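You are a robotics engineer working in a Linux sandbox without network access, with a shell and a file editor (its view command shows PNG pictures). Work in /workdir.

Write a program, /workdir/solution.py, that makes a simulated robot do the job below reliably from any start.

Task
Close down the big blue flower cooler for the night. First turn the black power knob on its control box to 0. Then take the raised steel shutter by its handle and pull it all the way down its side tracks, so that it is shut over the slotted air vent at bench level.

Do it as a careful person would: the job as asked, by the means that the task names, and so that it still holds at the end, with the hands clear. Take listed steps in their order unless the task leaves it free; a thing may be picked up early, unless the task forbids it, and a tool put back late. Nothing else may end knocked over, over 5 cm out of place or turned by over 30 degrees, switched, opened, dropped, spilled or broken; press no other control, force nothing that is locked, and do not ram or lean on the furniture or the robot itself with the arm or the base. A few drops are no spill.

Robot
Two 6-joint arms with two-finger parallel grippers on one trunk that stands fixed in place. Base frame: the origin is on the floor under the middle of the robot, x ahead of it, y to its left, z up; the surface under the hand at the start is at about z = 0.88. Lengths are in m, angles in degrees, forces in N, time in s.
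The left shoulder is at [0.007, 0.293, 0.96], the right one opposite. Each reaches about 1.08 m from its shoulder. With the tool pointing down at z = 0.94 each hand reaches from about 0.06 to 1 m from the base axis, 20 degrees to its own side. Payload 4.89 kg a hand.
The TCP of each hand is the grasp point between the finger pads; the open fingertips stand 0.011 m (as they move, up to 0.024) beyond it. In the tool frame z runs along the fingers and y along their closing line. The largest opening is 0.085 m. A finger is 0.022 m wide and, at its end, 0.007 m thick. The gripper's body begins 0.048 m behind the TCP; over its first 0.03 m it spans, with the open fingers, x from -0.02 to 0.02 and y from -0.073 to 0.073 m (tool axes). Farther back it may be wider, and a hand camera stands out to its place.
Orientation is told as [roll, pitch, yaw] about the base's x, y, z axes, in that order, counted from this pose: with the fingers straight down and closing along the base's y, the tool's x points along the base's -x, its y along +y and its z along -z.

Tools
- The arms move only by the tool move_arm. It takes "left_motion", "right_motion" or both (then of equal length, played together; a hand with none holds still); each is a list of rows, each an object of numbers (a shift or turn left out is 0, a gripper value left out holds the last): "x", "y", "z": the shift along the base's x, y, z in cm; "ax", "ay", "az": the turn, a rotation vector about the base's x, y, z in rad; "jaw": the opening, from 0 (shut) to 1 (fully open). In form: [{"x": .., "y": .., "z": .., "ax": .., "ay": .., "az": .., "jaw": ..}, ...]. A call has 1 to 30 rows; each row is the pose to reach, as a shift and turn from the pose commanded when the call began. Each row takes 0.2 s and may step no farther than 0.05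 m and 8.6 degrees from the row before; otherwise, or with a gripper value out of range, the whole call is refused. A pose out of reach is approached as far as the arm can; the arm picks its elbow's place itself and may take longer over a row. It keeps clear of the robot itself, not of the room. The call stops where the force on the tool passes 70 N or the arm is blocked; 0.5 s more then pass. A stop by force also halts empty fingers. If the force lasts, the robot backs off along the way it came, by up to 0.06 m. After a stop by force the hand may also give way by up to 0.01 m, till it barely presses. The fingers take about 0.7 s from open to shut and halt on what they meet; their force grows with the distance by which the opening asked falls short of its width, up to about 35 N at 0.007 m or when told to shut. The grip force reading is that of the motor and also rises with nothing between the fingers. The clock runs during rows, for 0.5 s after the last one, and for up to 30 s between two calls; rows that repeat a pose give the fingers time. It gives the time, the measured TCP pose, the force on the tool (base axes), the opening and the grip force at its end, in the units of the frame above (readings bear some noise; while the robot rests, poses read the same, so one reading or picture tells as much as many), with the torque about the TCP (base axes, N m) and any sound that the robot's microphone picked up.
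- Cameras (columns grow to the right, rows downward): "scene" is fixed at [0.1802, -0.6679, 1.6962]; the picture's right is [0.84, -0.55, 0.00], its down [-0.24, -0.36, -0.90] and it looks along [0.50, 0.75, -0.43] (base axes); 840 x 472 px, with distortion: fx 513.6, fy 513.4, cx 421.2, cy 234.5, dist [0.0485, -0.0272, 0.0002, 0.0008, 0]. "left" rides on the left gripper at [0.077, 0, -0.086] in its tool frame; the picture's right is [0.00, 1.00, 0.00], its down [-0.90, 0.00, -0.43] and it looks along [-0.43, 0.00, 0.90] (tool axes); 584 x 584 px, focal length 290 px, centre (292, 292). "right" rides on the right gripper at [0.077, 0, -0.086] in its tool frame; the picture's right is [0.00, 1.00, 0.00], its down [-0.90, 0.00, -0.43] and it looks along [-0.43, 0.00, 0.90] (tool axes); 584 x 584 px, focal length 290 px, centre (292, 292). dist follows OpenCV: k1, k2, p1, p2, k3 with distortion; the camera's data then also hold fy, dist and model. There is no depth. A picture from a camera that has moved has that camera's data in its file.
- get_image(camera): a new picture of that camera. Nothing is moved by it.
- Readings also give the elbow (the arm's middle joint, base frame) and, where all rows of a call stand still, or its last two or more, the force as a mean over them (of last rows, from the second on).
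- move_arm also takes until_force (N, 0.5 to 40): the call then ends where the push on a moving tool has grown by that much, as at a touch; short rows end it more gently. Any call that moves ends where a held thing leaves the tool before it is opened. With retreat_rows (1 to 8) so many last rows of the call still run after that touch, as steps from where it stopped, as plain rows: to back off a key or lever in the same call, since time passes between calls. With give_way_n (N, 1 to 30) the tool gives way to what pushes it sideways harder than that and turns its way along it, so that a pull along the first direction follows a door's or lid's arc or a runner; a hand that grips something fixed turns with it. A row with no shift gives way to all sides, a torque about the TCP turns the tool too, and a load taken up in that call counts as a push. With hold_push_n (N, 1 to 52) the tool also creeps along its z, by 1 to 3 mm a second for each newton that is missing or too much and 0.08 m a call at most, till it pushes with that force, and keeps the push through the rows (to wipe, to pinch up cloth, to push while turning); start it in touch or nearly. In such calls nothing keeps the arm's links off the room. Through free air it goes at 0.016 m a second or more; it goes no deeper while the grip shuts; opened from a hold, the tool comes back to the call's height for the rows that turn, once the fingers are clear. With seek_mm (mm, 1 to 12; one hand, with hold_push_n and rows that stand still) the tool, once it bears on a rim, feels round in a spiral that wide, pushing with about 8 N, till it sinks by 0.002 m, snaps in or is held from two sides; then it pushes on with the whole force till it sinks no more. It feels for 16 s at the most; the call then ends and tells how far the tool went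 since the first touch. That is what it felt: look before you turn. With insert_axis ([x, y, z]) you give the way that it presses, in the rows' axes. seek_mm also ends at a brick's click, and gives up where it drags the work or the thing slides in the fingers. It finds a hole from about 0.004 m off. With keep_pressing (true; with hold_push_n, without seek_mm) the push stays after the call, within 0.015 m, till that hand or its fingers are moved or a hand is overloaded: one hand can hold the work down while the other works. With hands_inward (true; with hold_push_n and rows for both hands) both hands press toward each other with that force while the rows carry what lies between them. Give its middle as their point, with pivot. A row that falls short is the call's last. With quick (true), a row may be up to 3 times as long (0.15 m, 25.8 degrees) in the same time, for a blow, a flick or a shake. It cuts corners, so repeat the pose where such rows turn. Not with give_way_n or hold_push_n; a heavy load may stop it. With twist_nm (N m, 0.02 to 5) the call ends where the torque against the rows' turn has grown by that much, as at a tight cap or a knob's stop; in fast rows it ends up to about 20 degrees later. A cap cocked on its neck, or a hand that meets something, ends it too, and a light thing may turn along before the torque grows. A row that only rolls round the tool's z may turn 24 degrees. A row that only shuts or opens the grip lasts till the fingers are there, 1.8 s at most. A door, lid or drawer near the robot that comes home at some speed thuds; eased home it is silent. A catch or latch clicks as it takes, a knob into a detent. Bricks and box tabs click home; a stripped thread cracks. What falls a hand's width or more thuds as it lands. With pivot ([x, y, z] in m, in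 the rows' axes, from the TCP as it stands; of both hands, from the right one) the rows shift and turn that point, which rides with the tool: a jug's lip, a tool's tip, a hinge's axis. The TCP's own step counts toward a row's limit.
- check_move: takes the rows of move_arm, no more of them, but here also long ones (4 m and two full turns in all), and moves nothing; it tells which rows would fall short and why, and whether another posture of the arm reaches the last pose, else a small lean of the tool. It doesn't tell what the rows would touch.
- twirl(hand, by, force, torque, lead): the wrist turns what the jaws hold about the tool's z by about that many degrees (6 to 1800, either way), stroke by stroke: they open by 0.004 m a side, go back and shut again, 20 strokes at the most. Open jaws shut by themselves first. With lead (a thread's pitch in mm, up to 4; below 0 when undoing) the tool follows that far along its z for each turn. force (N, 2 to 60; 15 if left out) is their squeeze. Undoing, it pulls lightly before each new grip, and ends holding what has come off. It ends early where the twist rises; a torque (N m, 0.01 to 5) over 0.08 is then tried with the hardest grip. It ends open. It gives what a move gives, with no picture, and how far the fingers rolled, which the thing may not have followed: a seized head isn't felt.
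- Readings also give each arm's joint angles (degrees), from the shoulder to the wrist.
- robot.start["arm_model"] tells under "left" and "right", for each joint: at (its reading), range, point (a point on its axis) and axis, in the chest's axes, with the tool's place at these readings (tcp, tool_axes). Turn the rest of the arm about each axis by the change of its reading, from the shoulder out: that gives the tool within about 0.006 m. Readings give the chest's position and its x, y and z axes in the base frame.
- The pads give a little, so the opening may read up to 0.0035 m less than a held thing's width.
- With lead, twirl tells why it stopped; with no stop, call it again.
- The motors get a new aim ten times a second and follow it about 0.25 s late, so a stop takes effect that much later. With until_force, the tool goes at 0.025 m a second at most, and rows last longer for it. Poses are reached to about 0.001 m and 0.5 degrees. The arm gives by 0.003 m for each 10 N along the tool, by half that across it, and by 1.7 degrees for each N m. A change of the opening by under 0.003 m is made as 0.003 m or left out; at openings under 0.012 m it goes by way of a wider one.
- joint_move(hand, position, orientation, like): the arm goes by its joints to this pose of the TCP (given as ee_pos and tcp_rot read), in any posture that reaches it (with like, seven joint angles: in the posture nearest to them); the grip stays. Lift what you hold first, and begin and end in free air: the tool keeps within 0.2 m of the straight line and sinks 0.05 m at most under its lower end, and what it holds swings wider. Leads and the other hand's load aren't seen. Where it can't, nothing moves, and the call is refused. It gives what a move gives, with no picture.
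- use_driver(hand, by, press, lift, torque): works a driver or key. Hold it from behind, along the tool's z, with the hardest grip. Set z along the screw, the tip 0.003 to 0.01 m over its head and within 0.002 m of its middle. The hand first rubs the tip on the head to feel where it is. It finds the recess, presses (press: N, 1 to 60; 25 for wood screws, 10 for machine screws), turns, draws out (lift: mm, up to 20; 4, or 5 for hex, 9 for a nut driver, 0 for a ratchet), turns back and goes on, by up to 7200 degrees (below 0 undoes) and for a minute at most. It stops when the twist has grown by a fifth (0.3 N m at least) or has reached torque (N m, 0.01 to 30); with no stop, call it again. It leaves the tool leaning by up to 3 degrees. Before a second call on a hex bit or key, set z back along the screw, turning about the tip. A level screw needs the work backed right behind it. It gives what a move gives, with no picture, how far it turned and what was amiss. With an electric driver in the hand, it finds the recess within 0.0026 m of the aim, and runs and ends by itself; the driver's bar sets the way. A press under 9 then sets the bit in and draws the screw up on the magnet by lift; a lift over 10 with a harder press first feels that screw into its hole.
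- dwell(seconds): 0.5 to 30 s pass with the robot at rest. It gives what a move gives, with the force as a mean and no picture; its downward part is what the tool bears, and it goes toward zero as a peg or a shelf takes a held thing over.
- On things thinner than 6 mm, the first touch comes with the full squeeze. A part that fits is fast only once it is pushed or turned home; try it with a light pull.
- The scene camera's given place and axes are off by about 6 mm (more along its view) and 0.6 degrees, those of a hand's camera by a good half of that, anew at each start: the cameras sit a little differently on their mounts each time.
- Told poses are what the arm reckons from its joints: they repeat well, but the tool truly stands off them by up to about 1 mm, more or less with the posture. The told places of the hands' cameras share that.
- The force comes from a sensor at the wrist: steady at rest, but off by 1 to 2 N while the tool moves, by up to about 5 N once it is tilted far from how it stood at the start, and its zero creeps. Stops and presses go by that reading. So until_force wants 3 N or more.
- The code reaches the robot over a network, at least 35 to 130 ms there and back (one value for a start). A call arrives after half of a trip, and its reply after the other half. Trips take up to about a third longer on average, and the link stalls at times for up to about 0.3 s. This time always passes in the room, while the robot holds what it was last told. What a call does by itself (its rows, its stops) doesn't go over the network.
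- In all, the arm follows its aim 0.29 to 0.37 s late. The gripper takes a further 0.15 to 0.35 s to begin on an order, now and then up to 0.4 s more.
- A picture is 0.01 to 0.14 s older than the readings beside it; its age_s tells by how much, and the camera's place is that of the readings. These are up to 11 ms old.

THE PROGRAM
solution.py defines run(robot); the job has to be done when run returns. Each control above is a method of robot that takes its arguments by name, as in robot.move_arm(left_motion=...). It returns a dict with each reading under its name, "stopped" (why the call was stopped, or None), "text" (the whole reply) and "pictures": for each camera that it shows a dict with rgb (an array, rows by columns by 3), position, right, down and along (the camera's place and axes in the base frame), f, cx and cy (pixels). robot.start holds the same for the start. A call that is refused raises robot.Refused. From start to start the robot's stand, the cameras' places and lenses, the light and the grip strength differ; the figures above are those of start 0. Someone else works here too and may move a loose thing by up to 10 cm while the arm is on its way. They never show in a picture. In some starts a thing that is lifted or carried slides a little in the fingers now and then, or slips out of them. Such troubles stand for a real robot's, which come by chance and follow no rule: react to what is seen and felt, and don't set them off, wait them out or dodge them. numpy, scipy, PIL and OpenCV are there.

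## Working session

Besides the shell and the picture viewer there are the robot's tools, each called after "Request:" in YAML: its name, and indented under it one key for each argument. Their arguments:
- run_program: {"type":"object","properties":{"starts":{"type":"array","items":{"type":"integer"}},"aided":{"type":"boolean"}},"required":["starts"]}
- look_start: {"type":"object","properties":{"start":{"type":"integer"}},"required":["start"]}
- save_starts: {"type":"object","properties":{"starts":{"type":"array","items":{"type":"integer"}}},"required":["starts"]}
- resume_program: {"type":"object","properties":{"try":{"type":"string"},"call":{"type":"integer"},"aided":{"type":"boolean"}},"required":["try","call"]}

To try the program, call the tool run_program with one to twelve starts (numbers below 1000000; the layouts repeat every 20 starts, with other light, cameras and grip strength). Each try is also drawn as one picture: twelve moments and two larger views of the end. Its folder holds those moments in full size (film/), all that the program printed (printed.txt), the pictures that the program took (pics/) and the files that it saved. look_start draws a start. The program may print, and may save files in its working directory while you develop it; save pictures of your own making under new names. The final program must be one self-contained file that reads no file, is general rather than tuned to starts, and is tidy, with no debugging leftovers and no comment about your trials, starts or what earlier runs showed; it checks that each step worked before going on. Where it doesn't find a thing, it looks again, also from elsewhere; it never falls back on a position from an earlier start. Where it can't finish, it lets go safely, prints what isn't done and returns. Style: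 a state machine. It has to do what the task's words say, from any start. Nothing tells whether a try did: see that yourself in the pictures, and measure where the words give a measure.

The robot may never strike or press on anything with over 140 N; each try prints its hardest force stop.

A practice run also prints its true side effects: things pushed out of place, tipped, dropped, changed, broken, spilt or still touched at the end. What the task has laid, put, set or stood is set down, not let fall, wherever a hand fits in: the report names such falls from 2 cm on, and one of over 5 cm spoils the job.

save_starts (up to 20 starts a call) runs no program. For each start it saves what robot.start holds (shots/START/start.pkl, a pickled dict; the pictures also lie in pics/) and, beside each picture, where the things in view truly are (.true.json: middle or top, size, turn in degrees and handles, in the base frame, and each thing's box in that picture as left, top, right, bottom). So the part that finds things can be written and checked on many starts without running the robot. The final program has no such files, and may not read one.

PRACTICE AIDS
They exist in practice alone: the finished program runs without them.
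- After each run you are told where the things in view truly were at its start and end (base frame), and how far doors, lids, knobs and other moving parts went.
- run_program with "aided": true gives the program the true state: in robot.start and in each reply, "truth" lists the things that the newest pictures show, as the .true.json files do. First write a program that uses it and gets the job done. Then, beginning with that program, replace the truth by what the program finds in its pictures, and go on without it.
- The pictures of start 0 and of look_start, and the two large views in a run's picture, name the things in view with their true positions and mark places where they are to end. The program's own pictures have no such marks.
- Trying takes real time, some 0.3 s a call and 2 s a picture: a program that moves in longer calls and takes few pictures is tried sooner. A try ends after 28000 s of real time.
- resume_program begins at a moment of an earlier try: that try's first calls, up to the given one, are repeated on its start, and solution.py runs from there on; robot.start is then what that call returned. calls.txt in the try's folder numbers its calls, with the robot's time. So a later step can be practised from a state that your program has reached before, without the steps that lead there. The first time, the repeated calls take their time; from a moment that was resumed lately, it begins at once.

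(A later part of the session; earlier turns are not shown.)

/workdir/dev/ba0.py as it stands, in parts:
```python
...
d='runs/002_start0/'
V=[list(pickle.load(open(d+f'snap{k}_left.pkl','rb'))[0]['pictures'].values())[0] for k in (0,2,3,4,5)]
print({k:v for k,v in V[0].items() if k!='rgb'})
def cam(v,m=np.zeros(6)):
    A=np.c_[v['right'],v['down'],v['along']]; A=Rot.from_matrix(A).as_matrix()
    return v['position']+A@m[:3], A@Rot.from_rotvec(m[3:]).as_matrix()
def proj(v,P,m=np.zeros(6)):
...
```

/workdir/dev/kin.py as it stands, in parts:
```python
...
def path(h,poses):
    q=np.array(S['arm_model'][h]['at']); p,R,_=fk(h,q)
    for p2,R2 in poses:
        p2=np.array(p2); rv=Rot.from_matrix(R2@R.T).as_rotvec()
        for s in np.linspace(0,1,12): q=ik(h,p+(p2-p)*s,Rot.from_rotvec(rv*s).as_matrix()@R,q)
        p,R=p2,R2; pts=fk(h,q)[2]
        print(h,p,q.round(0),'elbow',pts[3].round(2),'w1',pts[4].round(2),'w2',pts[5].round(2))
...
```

```bash
cd /workdir; grep -v -e '^left_' -e '^right_' -e chest runs/003_start1/printed.txt | cut -c1-220 | head -52; python3 -c "
import cv2,numpy as np,glob
fs=sorted(glob.glob('runs/003_start1/pics/*.png'))
fs=[f for f in fs if '000_' not in f]
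ims=[cv2.resize(cv2.imread(f),(440,440),interpolation=cv2.INTER_AREA) for f in fs]
cv2.imwrite('dev/z.png',np.vstack([np.hstack(ims[j:j+4]) for j in range(0,8,4)]))
"
```

```text
go 2.5 [0.4799, 0.1699, 1.4202] [0.2, -54.9, 0.1] F [2.1, 0.0, -3.4] T [0.07, -0.2, -0.02] 0.0851 0.1 None [('pow', 90.0), ('dam', 0.125)] {}
go 5.2 [0.6303, 0.2356, 1.3507] [89.6, -45.2, -90.1] F [4.3, 1.4, -4.0] T [0.11, -0.57, -0.26] 0.0339 0.1 None [('pow', 90.0), ('dam', 0.125)] {}
go 7.9 [0.6758, 0.2343, 1.3509] [90.4, -45.0, -90.1] F [4.0, 1.8, -4.0] T [0.12, -0.57, -0.31] 0.0339 0.0 None [('pow', 90.0), ('dam', 0.125)] {}
shut 9.4 [0.6758, 0.2347, 1.3514] [90.5, -45.0, -90.1] F [6.0, 2.9, -2.2] T [0.11, -0.69, -0.07] 0.0122 31.4 None [('pow', 90.0), ('dam', 0.125)] {}
truth [('pow', 90.0), ('dam', 0.125), ('fan', 106307.0)]
turn 10.6 [0.6756, 0.2347, 1.3515] [90.3, -50.6, -90.1] F [4.2, 1.8, -4.1] T [0.14, -0.9, -0.37] 0.0122 31.7 None [('pow', 84.4), ('dam', 0.125)] {}
turn 11.7 [0.6756, 0.2347, 1.3515] [90.3, -56.7, -90.0] F [3.8, 1.2, -3.4] T [0.12, -0.37, -0.05] 0.0122 31.8 None [('pow', 78.3), ('dam', 0.125)] {}
turn 12.9 [0.6756, 0.2348, 1.3516] [90.2, -62.8, -90.0] F [3.2, 1.7, -3.6] T [0.14, -0.31, -0.15] 0.0122 31.7 None [('pow', 72.3), ('dam', 0.125)] {}
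turn 14.0 [0.6756, 0.2348, 1.3517] [90.0, -68.6, -89.7] F [4.5, 1.4, -4.2] T [0.11, -0.72, -0.05] 0.0122 32.6 None [('pow', 66.4), ('dam', 0.125)] {}
turn 15.1 [0.6756, 0.2349, 1.3516] [90.2, -74.8, -89.9] F [4.8, 2.0, -1.6] T [0.14, -0.79, -0.4] 0.0122 31.7 None [('pow', 60.3), ('dam', 0.125)] {}
turn 16.2 [0.6756, 0.235, 1.3516] [90.6, -80.6, -90.3] F [6.4, 1.5, -0.7] T [0.14, -0.44, -0.22] 0.0122 31.6 None [('pow', 54.4), ('dam', 0.125)] {}
turn 17.4 [0.6756, 0.235, 1.3516] [94.1, -86.9, -93.8] F [4.9, 1.6, -1.1] T [0.14, -1.13, -0.27] 0.0122 31.8 None [('pow', 48.2), ('dam', 0.125)] {}
turn 18.6 [0.6755, 0.2351, 1.3516] [-92.3, -87.1, 92.6] F [5.4, 3.1, -0.9] T [0.11, -1.14, -0.15] 0.0122 32.0 None [('pow', 42.2), ('dam', 0.125)] {}
turn 19.7 [0.6755, 0.2351, 1.3516] [-91.1, -81.3, 91.6] F [6.2, 4.0, -0.2] T [0.14, -0.21, -0.27] 0.0122 31.5 None [('pow', 36.3), ('dam', 0.125)] {}
turn 21.0 [0.6755, 0.2351, 1.3516] [-90.7, -75.2, 91.1] F [5.4, 4.2, -1.8] T [0.13, -0.33, -0.32] 0.0122 31.9 None [('pow', 30.3), ('dam', 0.125)] {}
turn 22.1 [0.6755, 0.2352, 1.3516] [-90.4, -69.3, 90.7] F [5.6, 4.6, -2.7] T [0.15, -0.16, -0.3] 0.0122 31.7 None [('pow', 24.4), ('dam', 0.125)] {}
turn 23.2 [0.6755, 0.2352, 1.3516] [-89.9, -63.5, 90.3] F [6.6, 4.4, -2.8] T [0.12, -0.3, -0.43] 0.0122 32.0 None [('pow', 18.5), ('dam', 0.125)] {}
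turn 24.3 [0.6757, 0.2353, 1.3514] [-90.1, -57.3, 90.5] F [3.3, 5.0, -2.7] T [0.14, -0.66, -0.14] 0.0122 31.6 None [('pow', 12.3), ('dam', 0.125)] {}
turn 25.4 [0.6757, 0.2353, 1.3514] [-90.1, -51.3, 90.6] F [1.5, 6.6, -3.4] T [0.14, -0.28, -0.44] 0.0122 32.6 None [('pow', 6.3), ('dam', 0.125)] {}
turn 26.6 [0.6757, 0.2354, 1.3514] [-90.0, -45.3, 90.3] F [3.4, 5.6, -4.1] T [0.13, -0.49, -0.33] 0.0122 31.8 None [('pow', 0.4), ('dam', 0.125)] {'heard': 'click'}
turn 27.6 [0.6757, 0.235, 1.351] [-90.0, -44.7, 90.4] F [4.0, 1.7, -4.1] T [0.45, -0.51, -0.37] 0.0122 32.1 stopped in row 2 (left hand): the torque grew by the amount asked; the commanded pose is now the measured one [(
time_s: 27.6
left joints allow a turn about the tool's z of: [220.0, -130.0]
stopped in row 2 (left hand): the torque grew by the amount asked; the commanded pose is now the measured one
truth [('pow', -0.0), ('dam', 0.125), ('fan', 149913.6)]
open 29.3 [0.6757, 0.235, 1.3511] [-89.7, -44.3, 90.2] F [4.2, 1.6, -4.0] T [0.11, -0.56, -0.28] 0.0336 0.0 None [('pow', -0.0), ('dam', 0.125)] {}
go 31.2 [0.6299, 0.2347, 1.3515] [-89.7, -44.3, 90.2] F [4.9, 1.8, -4.0] T [0.14, -0.57, -0.31] 0.0339 0.1 None [('pow', -0.0), ('dam', 0.125)] {}
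go 33.7 [0.6198, 0.2358, 1.3914] [-0.6, -65.3, 0.8] F [3.0, 0.7, -4.0] T [0.06, -0.32, -0.14] 0.0851 0.0 None [('pow', -0.0), ('dam', 0.125)] {}
truth [('pow', -0.0), ('dam', 0.125), ('fan', 149913.6)]
go 35.9 [0.4497, 0.2001, 1.4196] [0.2, -54.8, -0.4] F [2.2, 0.0, -3.5] T [0.1, -0.21, -0.03] 0.0851 0.0 None [('pow', -0.0), ('dam', 0.125)] {}
go 38.4 [0.4797, -0.1498, 1.4198] [0.0, -55.0, 0.0] F [2.3, -0.2, -0.2] T [0.07, 0.17, -0.04] 0.0851 0.1 None [('pow', -0.0), ('dam', 0.125)] {}
go 41.9 [0.6238, -0.1003, 1.1643] [64.9, -0.2, -89.9] F [2.9, -0.1, 0.0] T [0.08, 0.2, -0.06] 0.0339 0.0 None [('pow', -0.0), ('dam', 0.125)] {}
truth [('pow', -0.0), ('dam', 0.125), ('fan', 149913.6)]
go 45.8 [0.6871, -0.1005, 1.134] [65.0, 0.3, -89.9] F [2.8, 0.1, 0.3] T [0.06, 0.22, -0.09] 0.0339 0.0 None [('pow', -0.0), ('dam', 0.125)] {}
shut 47.3 [0.6873, -0.1006, 1.1343] [65.1, 0.1, -89.8] F [4.0, -0.3, 1.9] T [-0.02, 0.07, -0.01] 0.0096 31.9 None [('pow', -0.0), ('dam', 0.124)] {}
truth [('pow', -0.0), ('dam', 0.124), ('fan', 149913.6)]
pull 48.6 [0.6874, -0.1006, 1.1257] [65.2, 0.1, -89.7] F [3.4, -0.3, 3.7] T [-0.14, 0.11, -0.24] 0.0096 32.1 None [('pow', -0.0), ('dam', 0.1155)] {}
pull 49.7 [0.6873, -0.1006, 1.1149] [65.3, 0.0, -89.8] F [7.1, -1.3, 3.1] T [0.06, 0.15, 0.4] 0.0096 31.8 None [('pow', -0.0), ('dam', 0.1047)] {}
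pull 50.8 [0.6873, -0.1006, 1.1053] [65.3, 0.0, -89.8] F [6.8, -0.5, 3.8] T [0.01, 0.24, 0.29] 0.0096 32.1 None [('pow', -0.0), ('dam', 0.0952)] {}
pull 51.9 [0.6872, -0.1008, 1.0953] [65.3, 0.0, -89.8] F [5.9, -0.2, 3.6] T [-0.21, 0.09, -0.35] 0.0096 31.9 None [('pow', -0.0), ('dam', 0.0851)] {}
pull 53.1 [0.6871, -0.1006, 1.085] [65.2, 0.0, -89.8] F [6.6, -1.0, 3.5] T [0.05, 0.15, 0.36] 0.0096 31.7 None [('pow', -0.0), ('dam', 0.0749)] {}
pull 54.2 [0.6874, -0.1007, 1.0752] [65.2, 0.0, -89.8] F [6.6, 0.1, 3.5] T [-0.14, 0.15, -0.17] 0.0096 32.2 None [('pow', -0.0), ('dam', 0.0651)] {}
pull 55.4 [0.6874, -0.1006, 1.0656] [65.3, 0.0, -89.8] F [6.0, -0.5, 3.5] T [-0.1, 0.13, -0.09] 0.0096 31.7 None [('pow', -0.0), ('dam', 0.0557)] {}
pull 56.5 [0.6873, -0.1006, 1.0554] [65.3, 0.0, -89.8] F [5.9, -0.3, 4.0] T [-0.19, 0.14, -0.35] 0.0096 31.8 None [('pow', -0.0), ('dam', 0.0455)] {}
pull 57.6 [0.6873, -0.1005, 1.0453] [65.2, 0.0, -89.8] F [7.0, -0.6, 3.3] T [0.0, 0.15, 0.31] 0.0096 31.6 None [('pow', -0.0), ('dam', 0.0351)] {}
pull 58.7 [0.6874, -0.1006, 1.035] [65.2, 0.0, -89.8] F [6.2, 0.1, 3.9] T [-0.2, 0.13, -0.36] 0.0096 32.0 None [('pow', -0.0), ('dam', 0.0249)] {}
pull 59.8 [0.6873, -0.1007, 1.031] [65.2, 0.0, -89.7] F [3.6, 0.1, 3.9] T [-0.14, 0.16, -0.19] 0.0096 31.9 None [('pow', -0.0), ('dam', 0.0209)] {}
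pull 60.9 [0.6873, -0.1006, 1.0279] [65.3, 0.0, -89.7] F [3.9, -0.7, 3.5] T [0.05, 0.2, 0.39] 0.0096 32.2 None [('pow', -0.0), ('dam', 0.0178)] {}
pull 62.1 [0.6874, -0.1005, 1.0236] [65.2, 0.0, -89.8] F [3.6, -0.1, 3.6] T [-0.13, 0.12, -0.16] 0.0096 31.3 None [('pow', -0.0), ('dam', 0.0136)] {}
pull 63.2 [0.6873, -0.1006, 1.0187] [65.2, 0.0, -89.8] F [6.1, -0.3, 3.9] T [-0.13, 0.18, -0.15] 0.0096 31.5 None [('pow', -0.0), ('dam', 0.0087)] {}
pull 64.3 [0.6872, -0.1006, 1.0154] [65.3, 0.0, -89.8] F [6.3, -1.1, 4.0] T [-0.13, 0.21, -0.16] 0.0096 32.1 None [('pow', -0.0), ('dam', 0.0053)] {}
pull 65.4 [0.6872, -0.1006, 1.0115] [65.3, 0.0, -89.8] F [6.3, -0.5, 3.2] T [-0.13, 0.1, -0.1] 0.0096 31.4 None [('pow', -0.0), ('dam', 0.0013)] {}
```

View /workdir/dev/z.png

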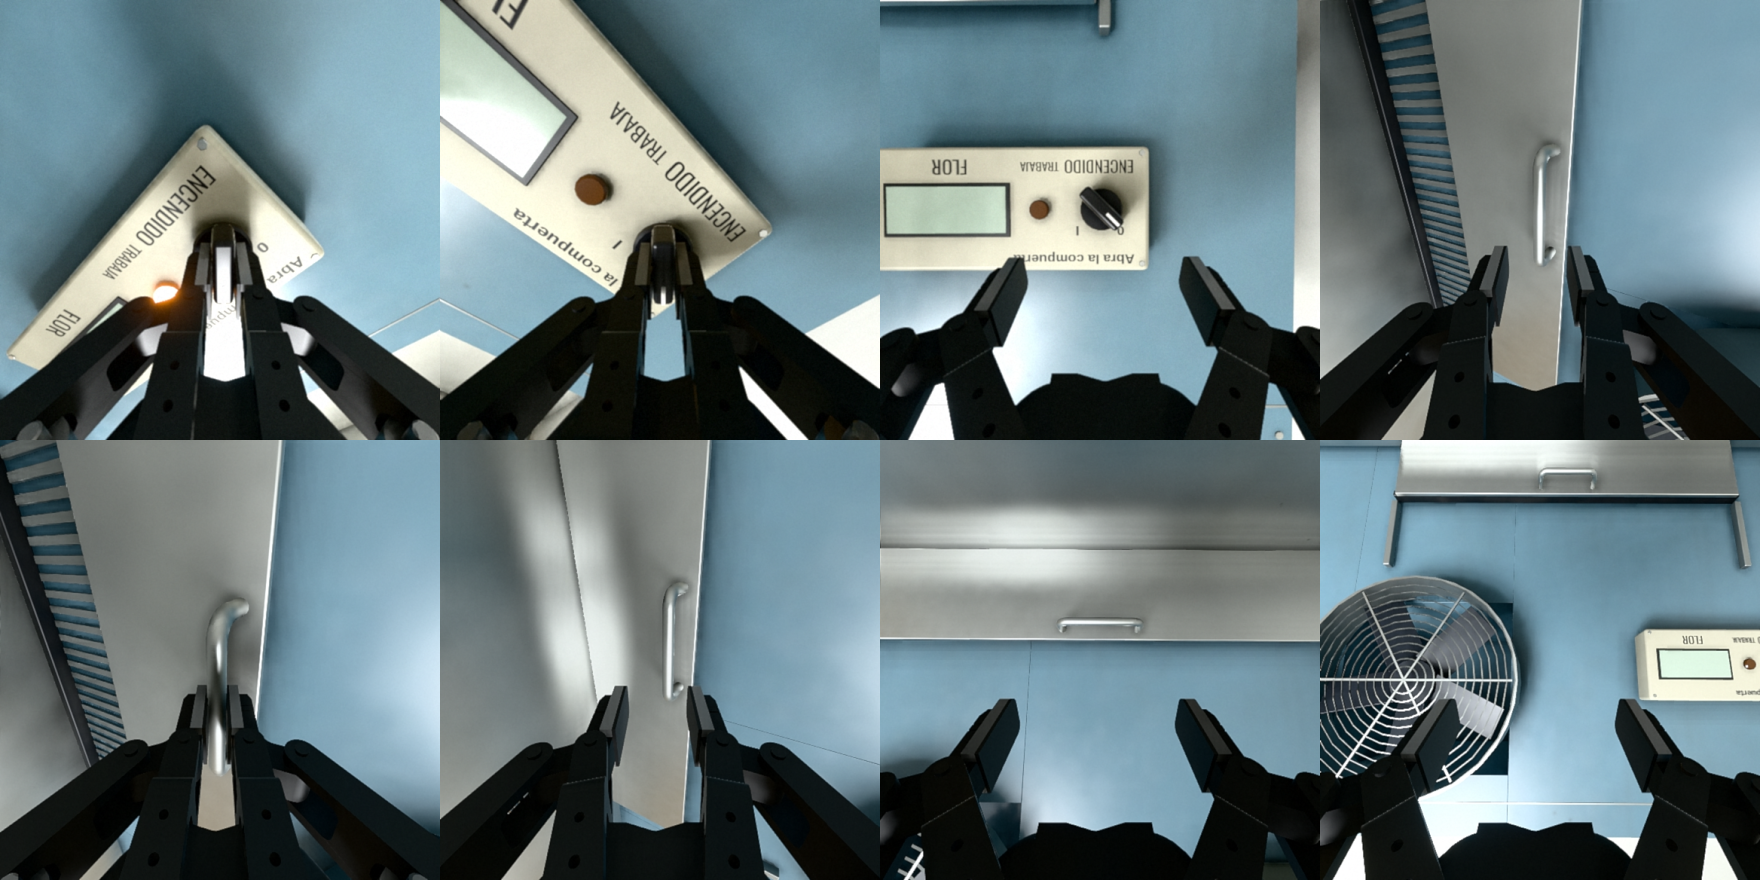

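View /workdir/runs/003_start1/film.png

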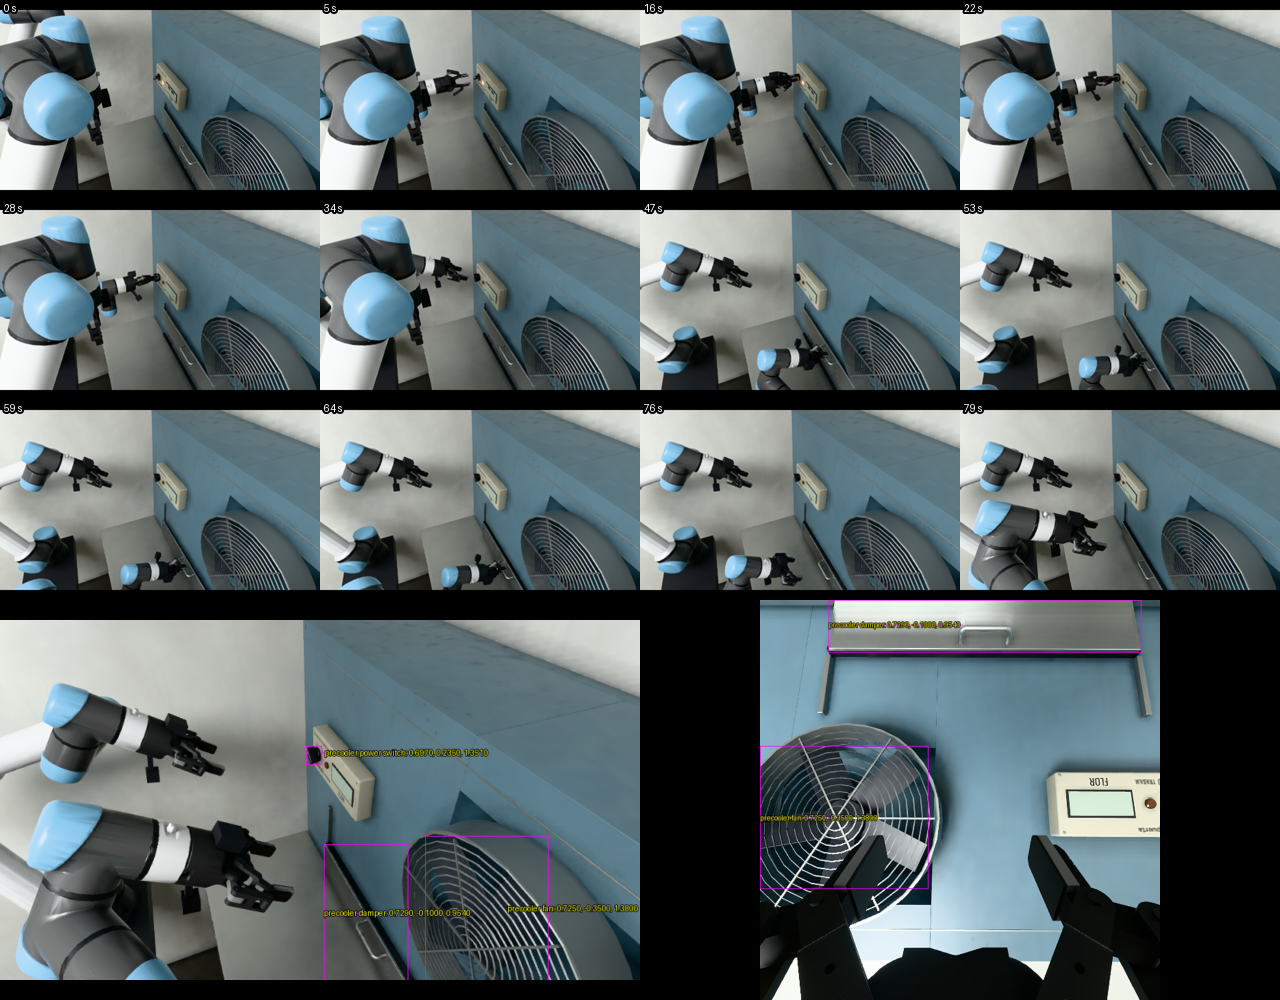

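```bash
cd /workdir; cp solution.py dev/aided.py; cat > solution.py <<'E'
"""Close down the flower cooler: power knob to 0, then the shutter down over the vent.

The left hand turns the knob and the right hand pulls the shutter. Each hand first
calibrates its camera on the print of the control box, then measures its target,
acts under a force or torque limit, and checks the result in a new picture.

Lengths are in m and angles in degrees. Angles on the cooler's face are counted
clockwise from straight up, as the robot sees them.
"""
from dataclasses import dataclass, replace
from enum import Enum, auto
from itertools import combinations

import cv2
import numpy as np
from scipy import ndimage
from scipy.optimize import least_squares
from scipy.spatial.transform import Rotation

# The robot and its bench.
UP = np.array([0.0, 0.0, 1.0])
BENCH_Z = 0.88
TOOL_DOWN = Rotation.from_euler("y", 180, degrees=True)
CAMERA_IN_TOOL = np.array([0.077, 0.0, -0.086])
SIGHT_TILT = 17.0           # a line of sight this far off the tool's z clears the fingers
FINGER_ROW = 325            # the fingers show in a hand picture from this row on
FINGERTIP = 0.024           # how far shut fingertips stand beyond the TCP
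MAX_ROWS = 30

# Places to look from: TCP positions for the knob, base y for the shutter.
KNOB_LOOKOUTS = [(0.49, 0.18, 1.45), (0.49, 0.28, 1.45), (0.49, 0.28, 1.56), (0.50, 0.16, 1.56),
                 (0.52, 0.08, 1.45), (0.52, 0.08, 1.30), (0.50, 0.24, 1.30)]
SHUTTER_LOOKOUTS = [-0.15, -0.27, -0.03, 0.07]
LEFT_WAITING_PLACE = (0.49, 0.28, 1.62)
CALIBRATION_POSES = [(SIGHT_TILT, 0), (5, 50), (45, 0), (5, -50)]      # (dip, roll)

# Handling.
STAND_OFF = 0.06            # a grasp begins and ends this far back along the tool
GRASP_JAW = 0.4
TOUCH_FORCE = 6.0
GRIP_WIDTHS = (0.005, 0.020)
KNOB_SIZES = (0.030, 0.060)
KNOB_PANEL_GAP = 0.010      # keeps the fingertips off the knob's skirt
KNOB_TORQUE = 0.35
KNOB_TOLERANCE = 10.0
HANDLE_DIP = 25.0           # keeps the wrist above the bench with the shutter down
HANDLE_BEYOND_TCP = 0.010   # keeps the fingertips off the shutter
LOWEST_TCP_Z = BENCH_Z + 0.10
PULL_FORCE = 9.0
SHUT_GAP = 0.008
MAX_SETBACKS = 4


class Setback(Exception):
    """A step did not work out."""


def turn(axis, angle):
    return Rotation.from_rotvec(np.radians(angle) * np.asarray(axis, float))


def wrap(angle):
    return (angle + 180.0) % 360.0 - 180.0


def tool_facing(yaw, dip, roll=0.0):
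    """The tool pointing `dip` below level toward `yaw`, rolled clockwise about its z."""
    return turn(UP, yaw) * turn((0, 1, 0), dip - 90) * TOOL_DOWN * turn(UP, roll)


# ---------------------------------------------------------------- geometry

@dataclass(frozen=True)
class Face:
    """An upright plane on the cooler, with coordinates (right, up) from its origin."""
    origin: np.ndarray
    yaw: float = 0.0

    @property
    def inward(self):
        return turn(UP, self.yaw).apply((1.0, 0.0, 0.0))

    @property
    def right(self):
        return np.cross(self.inward, UP)

    def point(self, u, v):
        return self.origin + np.multiply.outer(u, self.right) + np.multiply.outer(v, UP)

    def at(self, origin):
        return replace(self, origin=np.asarray(origin, float))

    def meet(self, start, rays):
        reach = (self.origin - start) @ self.inward / (rays @ self.inward)
        return start + rays * reach[..., None]


@dataclass(frozen=True)
class View:
    """A hand camera's picture and pose."""
    rgb: np.ndarray
    position: np.ndarray
    axes: np.ndarray
    focal: float
    centre: np.ndarray

    @classmethod
    def of(cls, picture):
        axes = np.column_stack([picture["right"], picture["down"], picture["along"]])
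        return cls(np.asarray(picture["rgb"], np.uint8), np.asarray(picture["position"], float),
                   Rotation.from_matrix(axes).as_matrix(), picture["f"],
                   np.array([picture["cx"], picture["cy"]]) - 0.5)

    def mounted(self, mount):
        """The view with its camera shifted by mount[:3] and turned by mount[3:] (own axes)."""
        return replace(self, position=self.position + self.axes @ mount[:3],
                       axes=self.axes @ Rotation.from_rotvec(mount[3:]).as_matrix())

    def project(self, points):
        local = (points - self.position) @ self.axes
        return local[..., :2] / np.maximum(local[..., 2:], 1e-6) * self.focal + self.centre

    def rays(self, pixels):
        flat = (pixels - self.centre) / self.focal
        rays = np.concatenate([flat, np.ones_like(flat[..., :1])], -1) @ self.axes.T
        return rays / np.linalg.norm(rays, axis=-1, keepdims=True)


class Patch:
    """An upright, true-to-scale picture of a face, centred on the face's origin."""

    def __init__(self, view, face, half_width, half_height, step):
        self.face, self.step = face, step
        self.u = np.arange(-round(half_width / step), round(half_width / step) + 1) * step
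        self.v = -np.arange(-round(half_height / step), round(half_height / step) + 1) * step
        pixels = view.project(face.point(*np.meshgrid(self.u, self.v))).astype(np.float32)
        self.rgb = cv2.remap(view.rgb, pixels, None, cv2.INTER_CUBIC, borderMode=cv2.BORDER_REPLICATE)
        self.grey = cv2.cvtColor(self.rgb, cv2.COLOR_RGB2GRAY)
        self.seen = np.all((pixels >= 0) & (pixels < (view.rgb.shape[1] - 1, FINGER_ROW)), -1)

    def px(self, length):
        return max(1, round(length / self.step))

    def place(self, column, row):
        return self.u[0] + column * self.step, self.v[0] - row * self.step

    def point(self, column, row):
        return self.face.point(*self.place(column, row))

    def slope(self, axis):
        """Relative change of brightness per mm, down (axis 0) or across (axis 1)."""
        order = (1, 0) if axis == 0 else (0, 1)
        return ndimage.gaussian_filter(np.log(self.grey + 20.0), 1.0, order) * 0.001 / self.step

    def mean(self, values, height, width):
        return ndimage.uniform_filter(values, (self.px(height) | 1, self.px(width) | 1))


# ---------------------------------------------------------------- vision

def disc(diameter):
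    return cv2.getStructuringElement(cv2.MORPH_ELLIPSE, (diameter | 1, diameter | 1))


def blueness(rgb):
    red, blue = rgb[..., 0].astype(float), rgb[..., 2].astype(float)
    return (blue - red) / (blue + red + 20.0)


def blobs(mask):
    labels, count = ndimage.label(mask)
    return (labels == index for index in range(1, count + 1))


def centroid(blob):
    return np.array(ndimage.center_of_mass(blob))[::-1]


def darkness(grey, span):
    """How much darker each pixel is than what lies within `span` pixels around it (0 to 1)."""
    grey = cv2.GaussianBlur(grey, (0, 0), 0.8)
    return 1.0 - grey / np.maximum(cv2.morphologyEx(grey, cv2.MORPH_CLOSE, disc(span)), 1.0)


def spot_knob(view):
    """The biggest round black spot on a pale panel, as (ray, angular size), or None."""
    rgb = view.rgb[:FINGER_ROW]
    dark = darkness(cv2.cvtColor(rgb, cv2.COLOR_RGB2GRAY), 61)
    black = ndimage.binary_fill_holes(ndimage.binary_opening(dark > 0.5, disc(3)))
    best = None
    for blob in blobs(ndimage.binary_opening(ndimage.binary_closing(black, disc(5)), disc(9))):
        area = blob.sum()
        _, radius = cv2.minEnclosingCircle(np.argwhere(blob).astype(np.float32))
        if area < 0.45 * np.pi * radius ** 2 or (best is not None and area <= best.sum()):
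            continue
        reach = ndimage.distance_transform_edt(~blob)
        ring = (reach > 2) & (reach < 7)
        if np.median(blueness(rgb[ring])) < 0.04 and np.mean(dark[ring] < 0.4) > 0.75:
            best = blob
    if best is None:
        return None
    ray = view.rays(centroid(best))
    slant = ray @ view.axes[:, 2]
    return ray, 2 * np.sqrt(best.sum() / np.pi) / view.focal * slant


def triangulate_knob(sightings):
    """The point on which two sightings (position, ray, angular size) of a knob agree, or None."""
    for (a, ray_a, size_a), (b, ray_b, size_b) in combinations(sightings, 2):
        if np.linalg.norm(np.cross(ray_a, ray_b)) < 0.12:
            continue
        reach = np.linalg.lstsq(np.column_stack([ray_a, -ray_b]), b - a, rcond=None)[0]
        end_a, end_b = a + reach[0] * ray_a, b + reach[1] * ray_b
        sizes = reach * (size_a, size_b)
        if np.linalg.norm(end_a - end_b) < 0.01 and np.all((sizes > KNOB_SIZES[0]) & (sizes < KNOB_SIZES[1])):
            return (end_a + end_b) / 2
    return None


def match_print(views, face):
    """For each view but the first: its index, and matching pixels in the first view and in it."""
    sift = cv2.SIFT_create(contrastThreshold=0.02)
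    features = []
    for view in views:
        patch = Patch(view, face, 0.20, 0.08, 0.0006)
        grey = cv2.normalize(patch.grey, None, 0, 255, cv2.NORM_MINMAX)
        keys, descriptors = sift.detectAndCompute(grey, patch.seen.astype(np.uint8))
        if len(keys) < 20:
            raise Setback("the print on the control box can't be seen")
        features.append((patch.point(*np.array([key.pt for key in keys]).T), descriptors))
    matches = []
    points_0, descriptors_0 = features[0]
    for index, (points, descriptors) in enumerate(features[1:], 1):
        pairs = [(first.queryIdx, first.trainIdx)
                 for first, second in cv2.BFMatcher().knnMatch(descriptors_0, descriptors, k=2)
                 if first.distance < 0.75 * second.distance
                 and np.linalg.norm(points_0[first.queryIdx] - points[first.trainIdx]) < 0.04]
        if len(pairs) < 12:
            raise Setback("the pictures of the control box don't match")
        here, there = np.array(pairs).T
        pixels_0, pixels = views[0].project(points_0[here]), views[index].project(points[there])
        _, flat = cv2.findHomography(pixels_0, pixels, cv2.RANSAC, 1.5)
        if flat is None or flat.sum() < 12:
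            raise Setback("the pictures of the control box don't match")
        flat = flat.ravel() > 0
        matches.append((index, pixels_0[flat], pixels[flat]))
    return matches


def calibrate(views, face):
    """Fit the camera's mount error and the panel's plane to several views of the panel's print.

    Returns the mount error and the plane, with its origin in the middle of the print.
    """
    matches = match_print(views, face)

    def panel(x):
        return Face(face.origin + x[6] * face.inward, face.yaw + np.degrees(x[7]))

    def print_points(x, pixels):
        first = views[0].mounted(x[:6])
        return panel(x).meet(first.position, first.rays(pixels))

    def residuals(x):
        misses = [(views[index].mounted(x[:6]).project(print_points(x, pixels_0)) - pixels).ravel()
                  for index, pixels_0, pixels in matches]
        return np.concatenate(misses + [x[:3] / 0.008, x[3:6] / 0.014])

    fit = least_squares(residuals, np.zeros(8), loss="soft_l1", f_scale=0.5, x_scale=0.01)
    if np.median(np.abs(fit.fun)) > 0.8 or np.linalg.norm(fit.x[:3]) > 0.025:
        raise Setback("the camera calibration doesn't fit")
    points = print_points(fit.x, np.vstack([pixels_0 for _, pixels_0, _ in matches]))
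    return fit.x[:6], panel(fit.x).at(points.mean(0))


def read_knob(view, face):
    """The knob's axis on the panel and its pointer's angle, from a view along that axis."""
    patch = Patch(view, face, 0.05, 0.05, 0.0004)
    black = ndimage.binary_opening(darkness(patch.grey, patch.px(0.06)) > 0.55, disc(patch.px(0.002)))
    black = ndimage.binary_fill_holes(ndimage.binary_closing(black, disc(patch.px(0.003))))
    outline = max(blobs(ndimage.binary_opening(black, disc(patch.px(0.008)))), key=np.sum, default=None)
    if outline is None or not KNOB_SIZES[0] < 2 * np.sqrt(outline.sum() / np.pi) * patch.step < KNOB_SIZES[1]:
        raise Setback("the knob's outline can't be made out")

    # The bar juts out over the round skirt on both sides; a white stripe marks its pointing end.
    middle = centroid(outline)
    rows, columns = np.nonzero(outline)
    spread, directions = np.linalg.eigh(np.cov(columns, rows))
    bar = directions[:, 1]
    stripe = np.outer(np.linspace(0.010, 0.022, 15) / patch.step, bar)
    ahead, behind = (np.median(ndimage.map_coordinates(patch.grey + 10.0, (middle + side * stripe).T[::-1]))
                     for side in (1, -1))
    if spread[1] < 1.1 * spread[0] or max(ahead, behind) < 1.3 * min(ahead, behind):
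        raise Setback("the knob's pointer can't be made out")
    pointer = bar if ahead > behind else -bar
    return patch.point(*middle), np.degrees(np.arctan2(pointer[0], -pointer[1]))


def read_zero_mark(view, face):
    """The angle of the 0 round the face's origin: the wider of the two marks beside the knob."""
    patch = Patch(view, face, 0.05, 0.05, 0.0004)
    marks = []
    for blob in blobs(darkness(patch.grey, patch.px(0.005)) > 0.25):
        u, v = patch.place(*centroid(blob))
        height, width = (np.ptp(np.argwhere(blob), axis=0) + 1) * patch.step
        if 0.022 < np.hypot(u, v) < 0.033 and 0.005 < height < 0.013 and width < 0.010:
            marks.append((width, np.degrees(np.arctan2(u, v))))
    marks.sort()
    if len(marks) != 2 or marks[1][0] < 1.4 * marks[0][0]:
        raise Setback("the 0 beside the knob can't be read")
    return marks[1][1]


def spot_handle(view, face, half_width):
    """A short level bar with plain steel on both sides, as a point on the face, or None."""
    patch = Patch(view, face, half_width + 0.15, 0.20, 0.001)
    down, across = patch.slope(0), patch.slope(1)
    bar = np.sqrt(patch.mean(patch.mean(down, 0, 0.06) ** 2, 0.014, 0).clip(0))
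    busy = np.sqrt(patch.mean(down ** 2 + across ** 2, 0.014, 0.05).clip(0))
    steel = patch.seen & (patch.mean(blueness(patch.rgb), 0.005, 0.005) < 0.09)
    beside = patch.px(0.11)
    score = bar - 1.5 * np.maximum(np.roll(busy, beside, 1), np.roll(busy, -beside, 1))
    score[patch.mean(steel.astype(float), 0.014, 0.32) < 0.9] = 0
    score[face.origin[2] + patch.v < BENCH_Z + 0.03] = 0
    score[:, np.abs(patch.u) > half_width] = 0
    row, column = np.unravel_index(np.argmax(score), score.shape)
    if score[row, column] < 0.008:
        return None
    span = np.arange(column - patch.px(0.09), column + patch.px(0.09) + 1)
    edges = np.sqrt(patch.mean(down ** 2, 0.014, 0.005).clip(0))[row, span]
    on_bar = span[edges > 0.4 * np.percentile(edges, 90)]
    return patch.point(np.mean(np.percentile(on_bar, (10, 90))), row)


def locate_bar(views, face):
    """The axis of a level round bar near the face's origin, from its edges in views of several heights."""
    depth, height, radius = np.meshgrid(np.arange(-0.04, 0.04, 0.0005), np.arange(-0.03, 0.03, 0.0005),
                                        np.arange(0.004, 0.0071, 0.0005), indexing="ij")
    agreement = np.ones(depth.shape)
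    for view in views:
        patch = Patch(view, face, 0.12, 0.08, 0.0005)
        slope = patch.slope(0)
        on_bar = np.abs(slope[:, np.abs(patch.u) < 0.025].mean(1))
        beside = np.abs(slope[:, np.abs(patch.u) > 0.08].mean(1))
        edges = np.clip(on_bar - ndimage.maximum_filter1d(beside, 5), 0.002, 0.08)
        eye = view.position - face.origin
        eye_depth, eye_height = eye @ face.inward, eye[2]
        bearing = np.arctan2(height - eye_height, depth - eye_depth)
        half_angle = np.arcsin(radius / np.hypot(height - eye_height, depth - eye_depth))
        for side in (1, -1):
            on_face = eye_height - eye_depth * np.tan(bearing + side * half_angle)
            agreement *= np.interp(on_face, patch.v[::-1], edges[::-1])
    best = np.unravel_index(np.argmax(agreement), agreement.shape)
    if agreement[best] ** (0.5 / len(views)) < 0.015:
        raise Setback("the views of the handle don't agree")
    return face.origin + depth[best] * face.inward + height[best] * UP


def vent_gap(view, face):
    """How much of the vent's slats and black sill shows below the handle at the face's origin."""
    top = face.origin[2] - 0.04
    middle = face.at([*face.origin[:2], (top + BENCH_Z) / 2])
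    patch = Patch(view, middle, 0.12, (top - BENCH_Z) / 2 + 0.02, 0.001)
    if not patch.seen.all():
        raise Setback("the vent is not in view")
    slats = np.abs(patch.mean(patch.slope(1), 0.005, 0)).mean(1) > 0.03
    brightness = np.median(patch.grey, 1)
    sill = brightness < 0.35 * np.median(brightness)
    return np.count_nonzero(slats | sill) * patch.step


# ---------------------------------------------------------------- motion

class Hand:
    """One arm with its gripper and camera."""

    def __init__(self, robot, side):
        self.robot, self.side = robot, side
        self.reply = robot.start
        self.home = self.aim = self.pose
        self.mount = np.zeros(6)
        self.at_work = False

    def reading(self, name):
        return self.reply[f"{self.side}_{name}"]

    @property
    def pose(self):
        rotation = Rotation.from_euler("xyz", self.reading("tcp_rot"), degrees=True)
        return np.array(self.reading("ee_pos"), float), rotation * TOOL_DOWN

    @property
    def holding(self):
        return GRIP_WIDTHS[0] < self.reading("gripper_width") < GRIP_WIDTHS[1]

    def send(self, rows, **limits):
        self.reply = self.robot.move_arm(**{f"{self.side}_motion": rows}, **limits)
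        if self.reply["stopped"]:
            self.aim = self.pose
        return self.reply["stopped"]

    def glide(self, position, rotation, step=0.03, angle=7.0, **limits):
        """Go straight toward a pose and come to rest. Returns why it was stopped, or None."""
        while True:
            shift = np.asarray(position) - self.aim[0]
            spin = (rotation * self.aim[1].inv()).as_rotvec()
            count = int(max(np.linalg.norm(shift) / step, np.degrees(np.linalg.norm(spin)) / angle)) + 1
            shares = np.minimum(np.arange(1, count + 3) / count, 1.0)[:MAX_ROWS]
            rows = [dict(zip(("x", "y", "z", "ax", "ay", "az"), (share * np.r_[100 * shift, spin]).tolist()))
                    for share in shares]
            self.aim = (self.aim[0] + shares[-1] * shift, Rotation.from_rotvec(shares[-1] * spin) * self.aim[1])
            stopped = self.send(rows, **limits)
            if stopped or shares[-1] == 1.0:
                return stopped

    def go(self, position, rotation, **options):
        """Go through free air to a pose, and check that it was reached."""
        for _ in range(2):
            stopped = self.glide(position, rotation, **options)
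            if stopped:
                raise Setback(f"the {self.side} hand met something: {stopped}")
            here, turned = self.pose
            if np.linalg.norm(here - position) < 0.002 and np.degrees((turned * rotation.inv()).magnitude()) < 1.5:
                return
            self.aim = self.pose
        raise Setback(f"the {self.side} hand can't reach {np.round(position, 3)}")

    def jaw(self, opening):
        self.send([{"jaw": opening}] * 3)

    def picture(self):
        return View.of(self.robot.get_image(camera=self.side)["pictures"][self.side])

    def look(self, face, distance, dip=SIGHT_TILT, roll=0.0):
        """Picture the face's origin from a distance; with the default dip, squarely from in front."""
        rotation = tool_facing(face.yaw, dip, roll)
        sight = turn((0, 1, 0), -SIGHT_TILT).apply(UP)
        self.go(face.origin - rotation.apply(distance * sight + CAMERA_IN_TOOL), rotation)
        return self.picture().mounted(self.mount)

    def calibrate(self, face, distance):
        """Calibrate the camera on the control box; returns the plane of its panel."""
        self.mount = np.zeros(6)
        views = [self.look(face, distance, dip, roll) for dip, roll in CALIBRATION_POSES]
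        self.mount, panel = calibrate(views, face)
        return panel

    def grasp(self, position, rotation, name):
        self.go(position - STAND_OFF * rotation.apply(UP), rotation)
        self.jaw(GRASP_JAW)
        self.at_work = True
        self.go(position, rotation, step=0.003, until_force=TOUCH_FORCE)
        self.jaw(0.0)
        if not self.holding:
            raise Setback(f"the fingers did not close on the {name}")

    def release(self):
        """Let go, draw straight back and open fully."""
        if self.at_work:
            self.jaw(GRASP_JAW)
            if self.reading("gripper_width") < GRIP_WIDTHS[1]:
                raise Setback(f"the {self.side} hand doesn't open")
            position, rotation = self.aim = self.pose
            self.go(position - STAND_OFF * rotation.apply(UP), rotation, step=0.004, until_force=2 * TOUCH_FORCE)
            self.at_work = False
            self.jaw(1.0)


# ---------------------------------------------------------------- the job

class State(Enum):
    FIND_KNOB = auto()
    MEASURE_KNOB = auto()
    TURN_KNOB = auto()
    CHECK_KNOB = auto()
    CHANGE_HANDS = auto()
    FIND_HANDLE = auto()
    PULL_SHUTTER = auto()
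    CHECK_SHUTTER = auto()
    WITHDRAW = auto()
    END = auto()


class Job:
    """The state machine. Each state's method returns the next state or raises Setback."""

    RETRY_FROM = {
        State.FIND_KNOB: State.FIND_KNOB, State.MEASURE_KNOB: State.FIND_KNOB,
        State.TURN_KNOB: State.MEASURE_KNOB, State.CHECK_KNOB: State.MEASURE_KNOB,
        State.CHANGE_HANDS: State.CHANGE_HANDS, State.FIND_HANDLE: State.FIND_HANDLE,
        State.PULL_SHUTTER: State.FIND_HANDLE, State.CHECK_SHUTTER: State.FIND_HANDLE,
        State.WITHDRAW: State.WITHDRAW,
    }

    def __init__(self, robot):
        self.robot = robot
        self.left, self.right = Hand(robot, "left"), Hand(robot, "right")
        self.to_do = ["knob", "shutter", "hands"]
        self.setbacks = 0
        self.panel = self.knob = self.handle = None
        self.pointer = self.zero = None

    def run(self):
        state = State.FIND_KNOB
        while state is not State.END:
            try:
                self.left.release()
                self.right.release()
                state = getattr(self, state.name.lower())()
            except (Setback, self.robot.Refused) as setback:
                print(f"{state.name}: {setback}")
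                state = self.after_setback(state)
        faults = {"knob": "the power knob is not confirmed at 0", "shutter": "the shutter is not confirmed shut",
                  "hands": "the hands are not back at rest"}
        if self.to_do:
            print("NOT DONE: " + "; ".join(faults[part] for part in self.to_do))
        else:
            print("Done: the knob is at 0, the shutter is shut and the hands are clear.")

    def after_setback(self, state):
        self.setbacks += 1
        if self.setbacks <= MAX_SETBACKS:
            return self.RETRY_FROM[state]
        self.setbacks = 0
        return State.END if state is State.WITHDRAW else State.WITHDRAW

    def finish(self, part):
        self.to_do.remove(part)
        self.setbacks = 0

    @property
    def further(self):
        """Extra viewing distance, so that each new attempt looks from elsewhere."""
        return 0.012 * self.setbacks

    def find_knob(self):
        sightings = []
        for lookout in KNOB_LOOKOUTS:
            self.left.go(lookout - self.further * UP, tool_facing(0, 25))
            view = self.left.picture()
            spot = spot_knob(view)
            if spot is not None:
                sightings.append((view.position, *spot))
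            rough = triangulate_knob(sightings)
            if rough is not None:
                self.panel = self.left.calibrate(Face(rough), 0.21 + self.further)
                self.knob = self.panel.at(self.panel.meet(rough, self.panel.inward))
                return State.MEASURE_KNOB
        raise Setback("no knob in sight")

    def look_at_knob(self):
        """Bring the camera onto the knob's axis and update the knob's place and pointer."""
        for _ in range(3):
            view = self.left.look(self.knob, 0.17 + self.further)
            axis, self.pointer = read_knob(view, self.knob)
            miss = np.linalg.norm(axis - self.knob.origin)
            self.knob = self.knob.at(axis)
            if miss < 0.004:
                return view
        raise Setback("the knob's place doesn't settle")

    def measure_knob(self):
        view = self.look_at_knob()
        if self.zero is None:
            self.zero = read_zero_mark(view, self.knob)
        print(f"knob at {np.round(self.knob.origin, 4)}, pointer {self.pointer:.1f}, 0 mark {self.zero:.1f}")
        return State.TURN_KNOB

    def turn_knob(self):
        sweep = wrap(self.zero - self.pointer)
        way = np.sign(sweep) if abs(sweep) > KNOB_TOLERANCE else np.sign(self.zero)
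        roll = (self.pointer + sweep / 2 + 90) % 180 - 90 - sweep / 2
        position = self.knob.origin - (KNOB_PANEL_GAP + FINGERTIP) * self.knob.inward

        def turn_to(angle, pace):
            rotation = tool_facing(self.knob.yaw, 0, roll + angle)
            return self.left.glide(position, rotation, angle=pace, twist_nm=KNOB_TORQUE)

        self.left.grasp(position, tool_facing(self.knob.yaw, 0, roll), "knob")
        stopped = abs(sweep) > KNOB_TOLERANCE and turn_to(sweep - way * KNOB_TOLERANCE, 4.0)
        stopped = stopped or turn_to(sweep + way * KNOB_TOLERANCE, 1.0)
        print(stopped, self.left.reading("ft_torque"), self.left.reading("wrist_force"), self.left.reply.get("heard"))
        if not (stopped and self.left.holding):
            raise Setback("the knob's end stop was not felt")
        return State.CHECK_KNOB

    def check_knob(self):
        self.look_at_knob()
        print(f"pointer now {self.pointer:.1f}")
        if abs(wrap(self.pointer - self.zero)) > KNOB_TOLERANCE:
            raise Setback("the knob doesn't point to 0")
        self.finish("knob")
        return State.CHANGE_HANDS

    def change_hands(self):
        self.left.go(LEFT_WAITING_PLACE, tool_facing(0, 35))
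        self.right.go((0.49, *self.right.home[0][1:]), tool_facing(0, 25))
        aim = self.panel.at(self.panel.point(0.04, 0.0))
        panel = self.right.calibrate(aim, 0.21 + self.further)
        print("mounts", self.left.mount.round(4), self.right.mount.round(4), self.panel, panel)
        if abs((panel.origin - aim.origin) @ aim.inward) > 0.005:
            raise Setback("the two cameras disagree about the control box")
        return State.FIND_HANDLE

    def find_handle(self):
        for y in SHUTTER_LOOKOUTS:
            ahead = self.panel.meet(np.array([0.0, y, BENCH_Z + 0.2]), np.array([1.0, 0.0, 0.0]))
            area = self.panel.at(ahead)
            rough = spot_handle(self.right.look(area, 0.32 + self.further, 38), area, 0.16)
            if rough is not None:
                views = [self.right.look(area.at(rough), 0.21 + self.further, dip) for dip in (55, 40, 25)]
                self.handle = area.at(locate_bar(views, area.at(rough)))
                print(f"handle at {np.round(self.handle.origin, 4)}, gap {self.look_at_vent():.3f}")
                return State.PULL_SHUTTER
        raise Setback("no shutter handle in sight")

    def look_at_vent(self):
        vent = self.handle.at([*self.handle.origin[:2], self.handle.origin[2] - 0.02])
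        return vent_gap(self.right.look(vent, 0.27 + self.further, 32), self.handle)

    def pull_shutter(self):
        rotation = tool_facing(self.handle.yaw, HANDLE_DIP, 90)
        start = self.handle.origin - HANDLE_BEYOND_TCP * rotation.apply(UP)
        self.right.grasp(start, rotation, "handle")
        print("gripped", self.right.reading("wrist_force"), self.right.reading("gripper_width"))
        bottom = np.array([*start[:2], LOWEST_TCP_Z])
        for _ in range(4):
            before = self.right.pose[0][2]
            stopped = self.right.glide(bottom, rotation, step=0.002, until_force=PULL_FORCE)
            print(stopped, self.right.reading("wrist_force"), self.right.pose[0], self.right.reply.get("heard"))
            if not self.right.holding:
                raise Setback("the handle slipped from the fingers")
            if not stopped:
                raise Setback("the shutter's end stop was not felt")
            if before - self.right.pose[0][2] < 0.002:
                travel = start[2] - self.right.pose[0][2]
                self.handle = self.handle.at(self.handle.origin - travel * UP)
                print(f"shutter pulled down by {travel:.3f}")
                return State.CHECK_SHUTTER
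        raise Setback("the shutter doesn't come to a firm stop")

    def check_shutter(self):
        gap = self.look_at_vent()
        print(f"gap {gap:.3f}")
        if gap > SHUT_GAP:
            raise Setback("the vent still shows below the shutter")
        self.finish("shutter")
        return State.WITHDRAW

    def withdraw(self):
        for hand in (self.right, self.left):
            hand.go((0.49, *hand.home[0][1:]), tool_facing(0, 35))
            hand.go(*hand.home)
        self.finish("hands")
        return State.END


def run(robot):
    Job(robot).run()
E
cat > dev/t0.py <<'E'
import sys; sys.path.insert(0,'/workdir')
import pickle, numpy as np
from solution import *
def L(d,k,h): return View.of(pickle.load(open(f'runs/{d}/snap{k}_{h}.pkl','rb'))[0]['pictures'][h])
d='002_start0'
V=[L(d,k,'left') for k in (5,0,2,3,4)]
print([spot_knob(v) for v in V])
m,p=calibrate(V,Face(np.array([.695,.135,1.35]))); print(m,p)
f=p.at([p.origin[0],.135,1.351]); v=V[0].mounted(m)
print(read_knob(v,f),read_zero_mark(v,f))
v=L('003_start1',2,'left'); f=Face(np.array([.71,.235,1.351])); print(read_knob(v,f))
a=Face(np.array([.71,-.15,1.08]))
for k in (1,6): print(spot_handle(L(d,k,'right'),a,.16))
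for k in (6,7): print(spot_handle(L('003_start1',k,'right'),a,.16))
print(locate_bar([L(d,k,'right') for k in (1,6)],Face(np.array([.71,-.2,1.127]))))
print(vent_gap(L('003_start1',6,'right'),Face(np.array([.696,-.1,1.005]))))
E
python3 dev/t0.py
```

```text
[(array([ 0.9986651 ,  0.0030629 , -0.05156193]), np.float64(0.20098794459040323)), (array([ 0.97969013, -0.10575135, -0.17036403]), np.float64(0.11136536695027854)), (array([0.950963  , 0.00661591, 0.3092339 ]), np.float64(0.17201115702415315)), None, (array([0.9087469 , 0.29952683, 0.29062476]), np.float64(0.22764888461161734))]
[ 0.0019643   0.00173767 -0.00330245 -0.00158329 -0.00065344 -0.00131306] Face(origin=array([0.70927999, 0.08526428, 1.31551023]), yaw=np.float64(-0.05643494683354197))
(array([0.70928247, 0.1375243 , 1.34802824]), np.float64(44.060890846861305)) -42.84025729865575
(array([0.71      , 0.23853766, 1.34775467]), np.float64(67.58271536844433))
[ 0.71   -0.2015  1.121 ]
[ 0.71  -0.199  1.13 ]
[ 0.71   -0.1005  1.    ]
[ 0.71   -0.1025  0.99  ]
[ 0.6945 -0.2     1.1325]
0.0
```

```bash
cd /workdir; cat > dev/t1.py <<'E'
import sys; sys.path.insert(0,'/workdir')
import pickle, numpy as np
from solution import *
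def L(d,k,h): return View.of(pickle.load(open(f'runs/{d}/snap{k}_{h}.pkl','rb'))[0]['pictures'][h])
rows=[]
for v,y in ((L('002_start0',5,'left'),.135),(L('003_start1',2,'left'),.235)):
    p=Patch(v,Face(np.array([.71,y,1.351])),.05,.05,.0004)
    d=darkness(p.grey,p.px(.06))
    g=lambda a:cv2.cvtColor((np.clip(a,0,1)*255).astype('u1'),cv2.COLOR_GRAY2BGR)
    rows.append(np.hstack([p.rgb[:,:,::-1],g(d),g(d>.55),g(d>.65),g(darkness(p.grey,p.px(.005))*2)]))
cv2.imwrite('dev/z.png',np.vstack(rows))
E
python3 dev/t1.py
```

```text
(no output)
```

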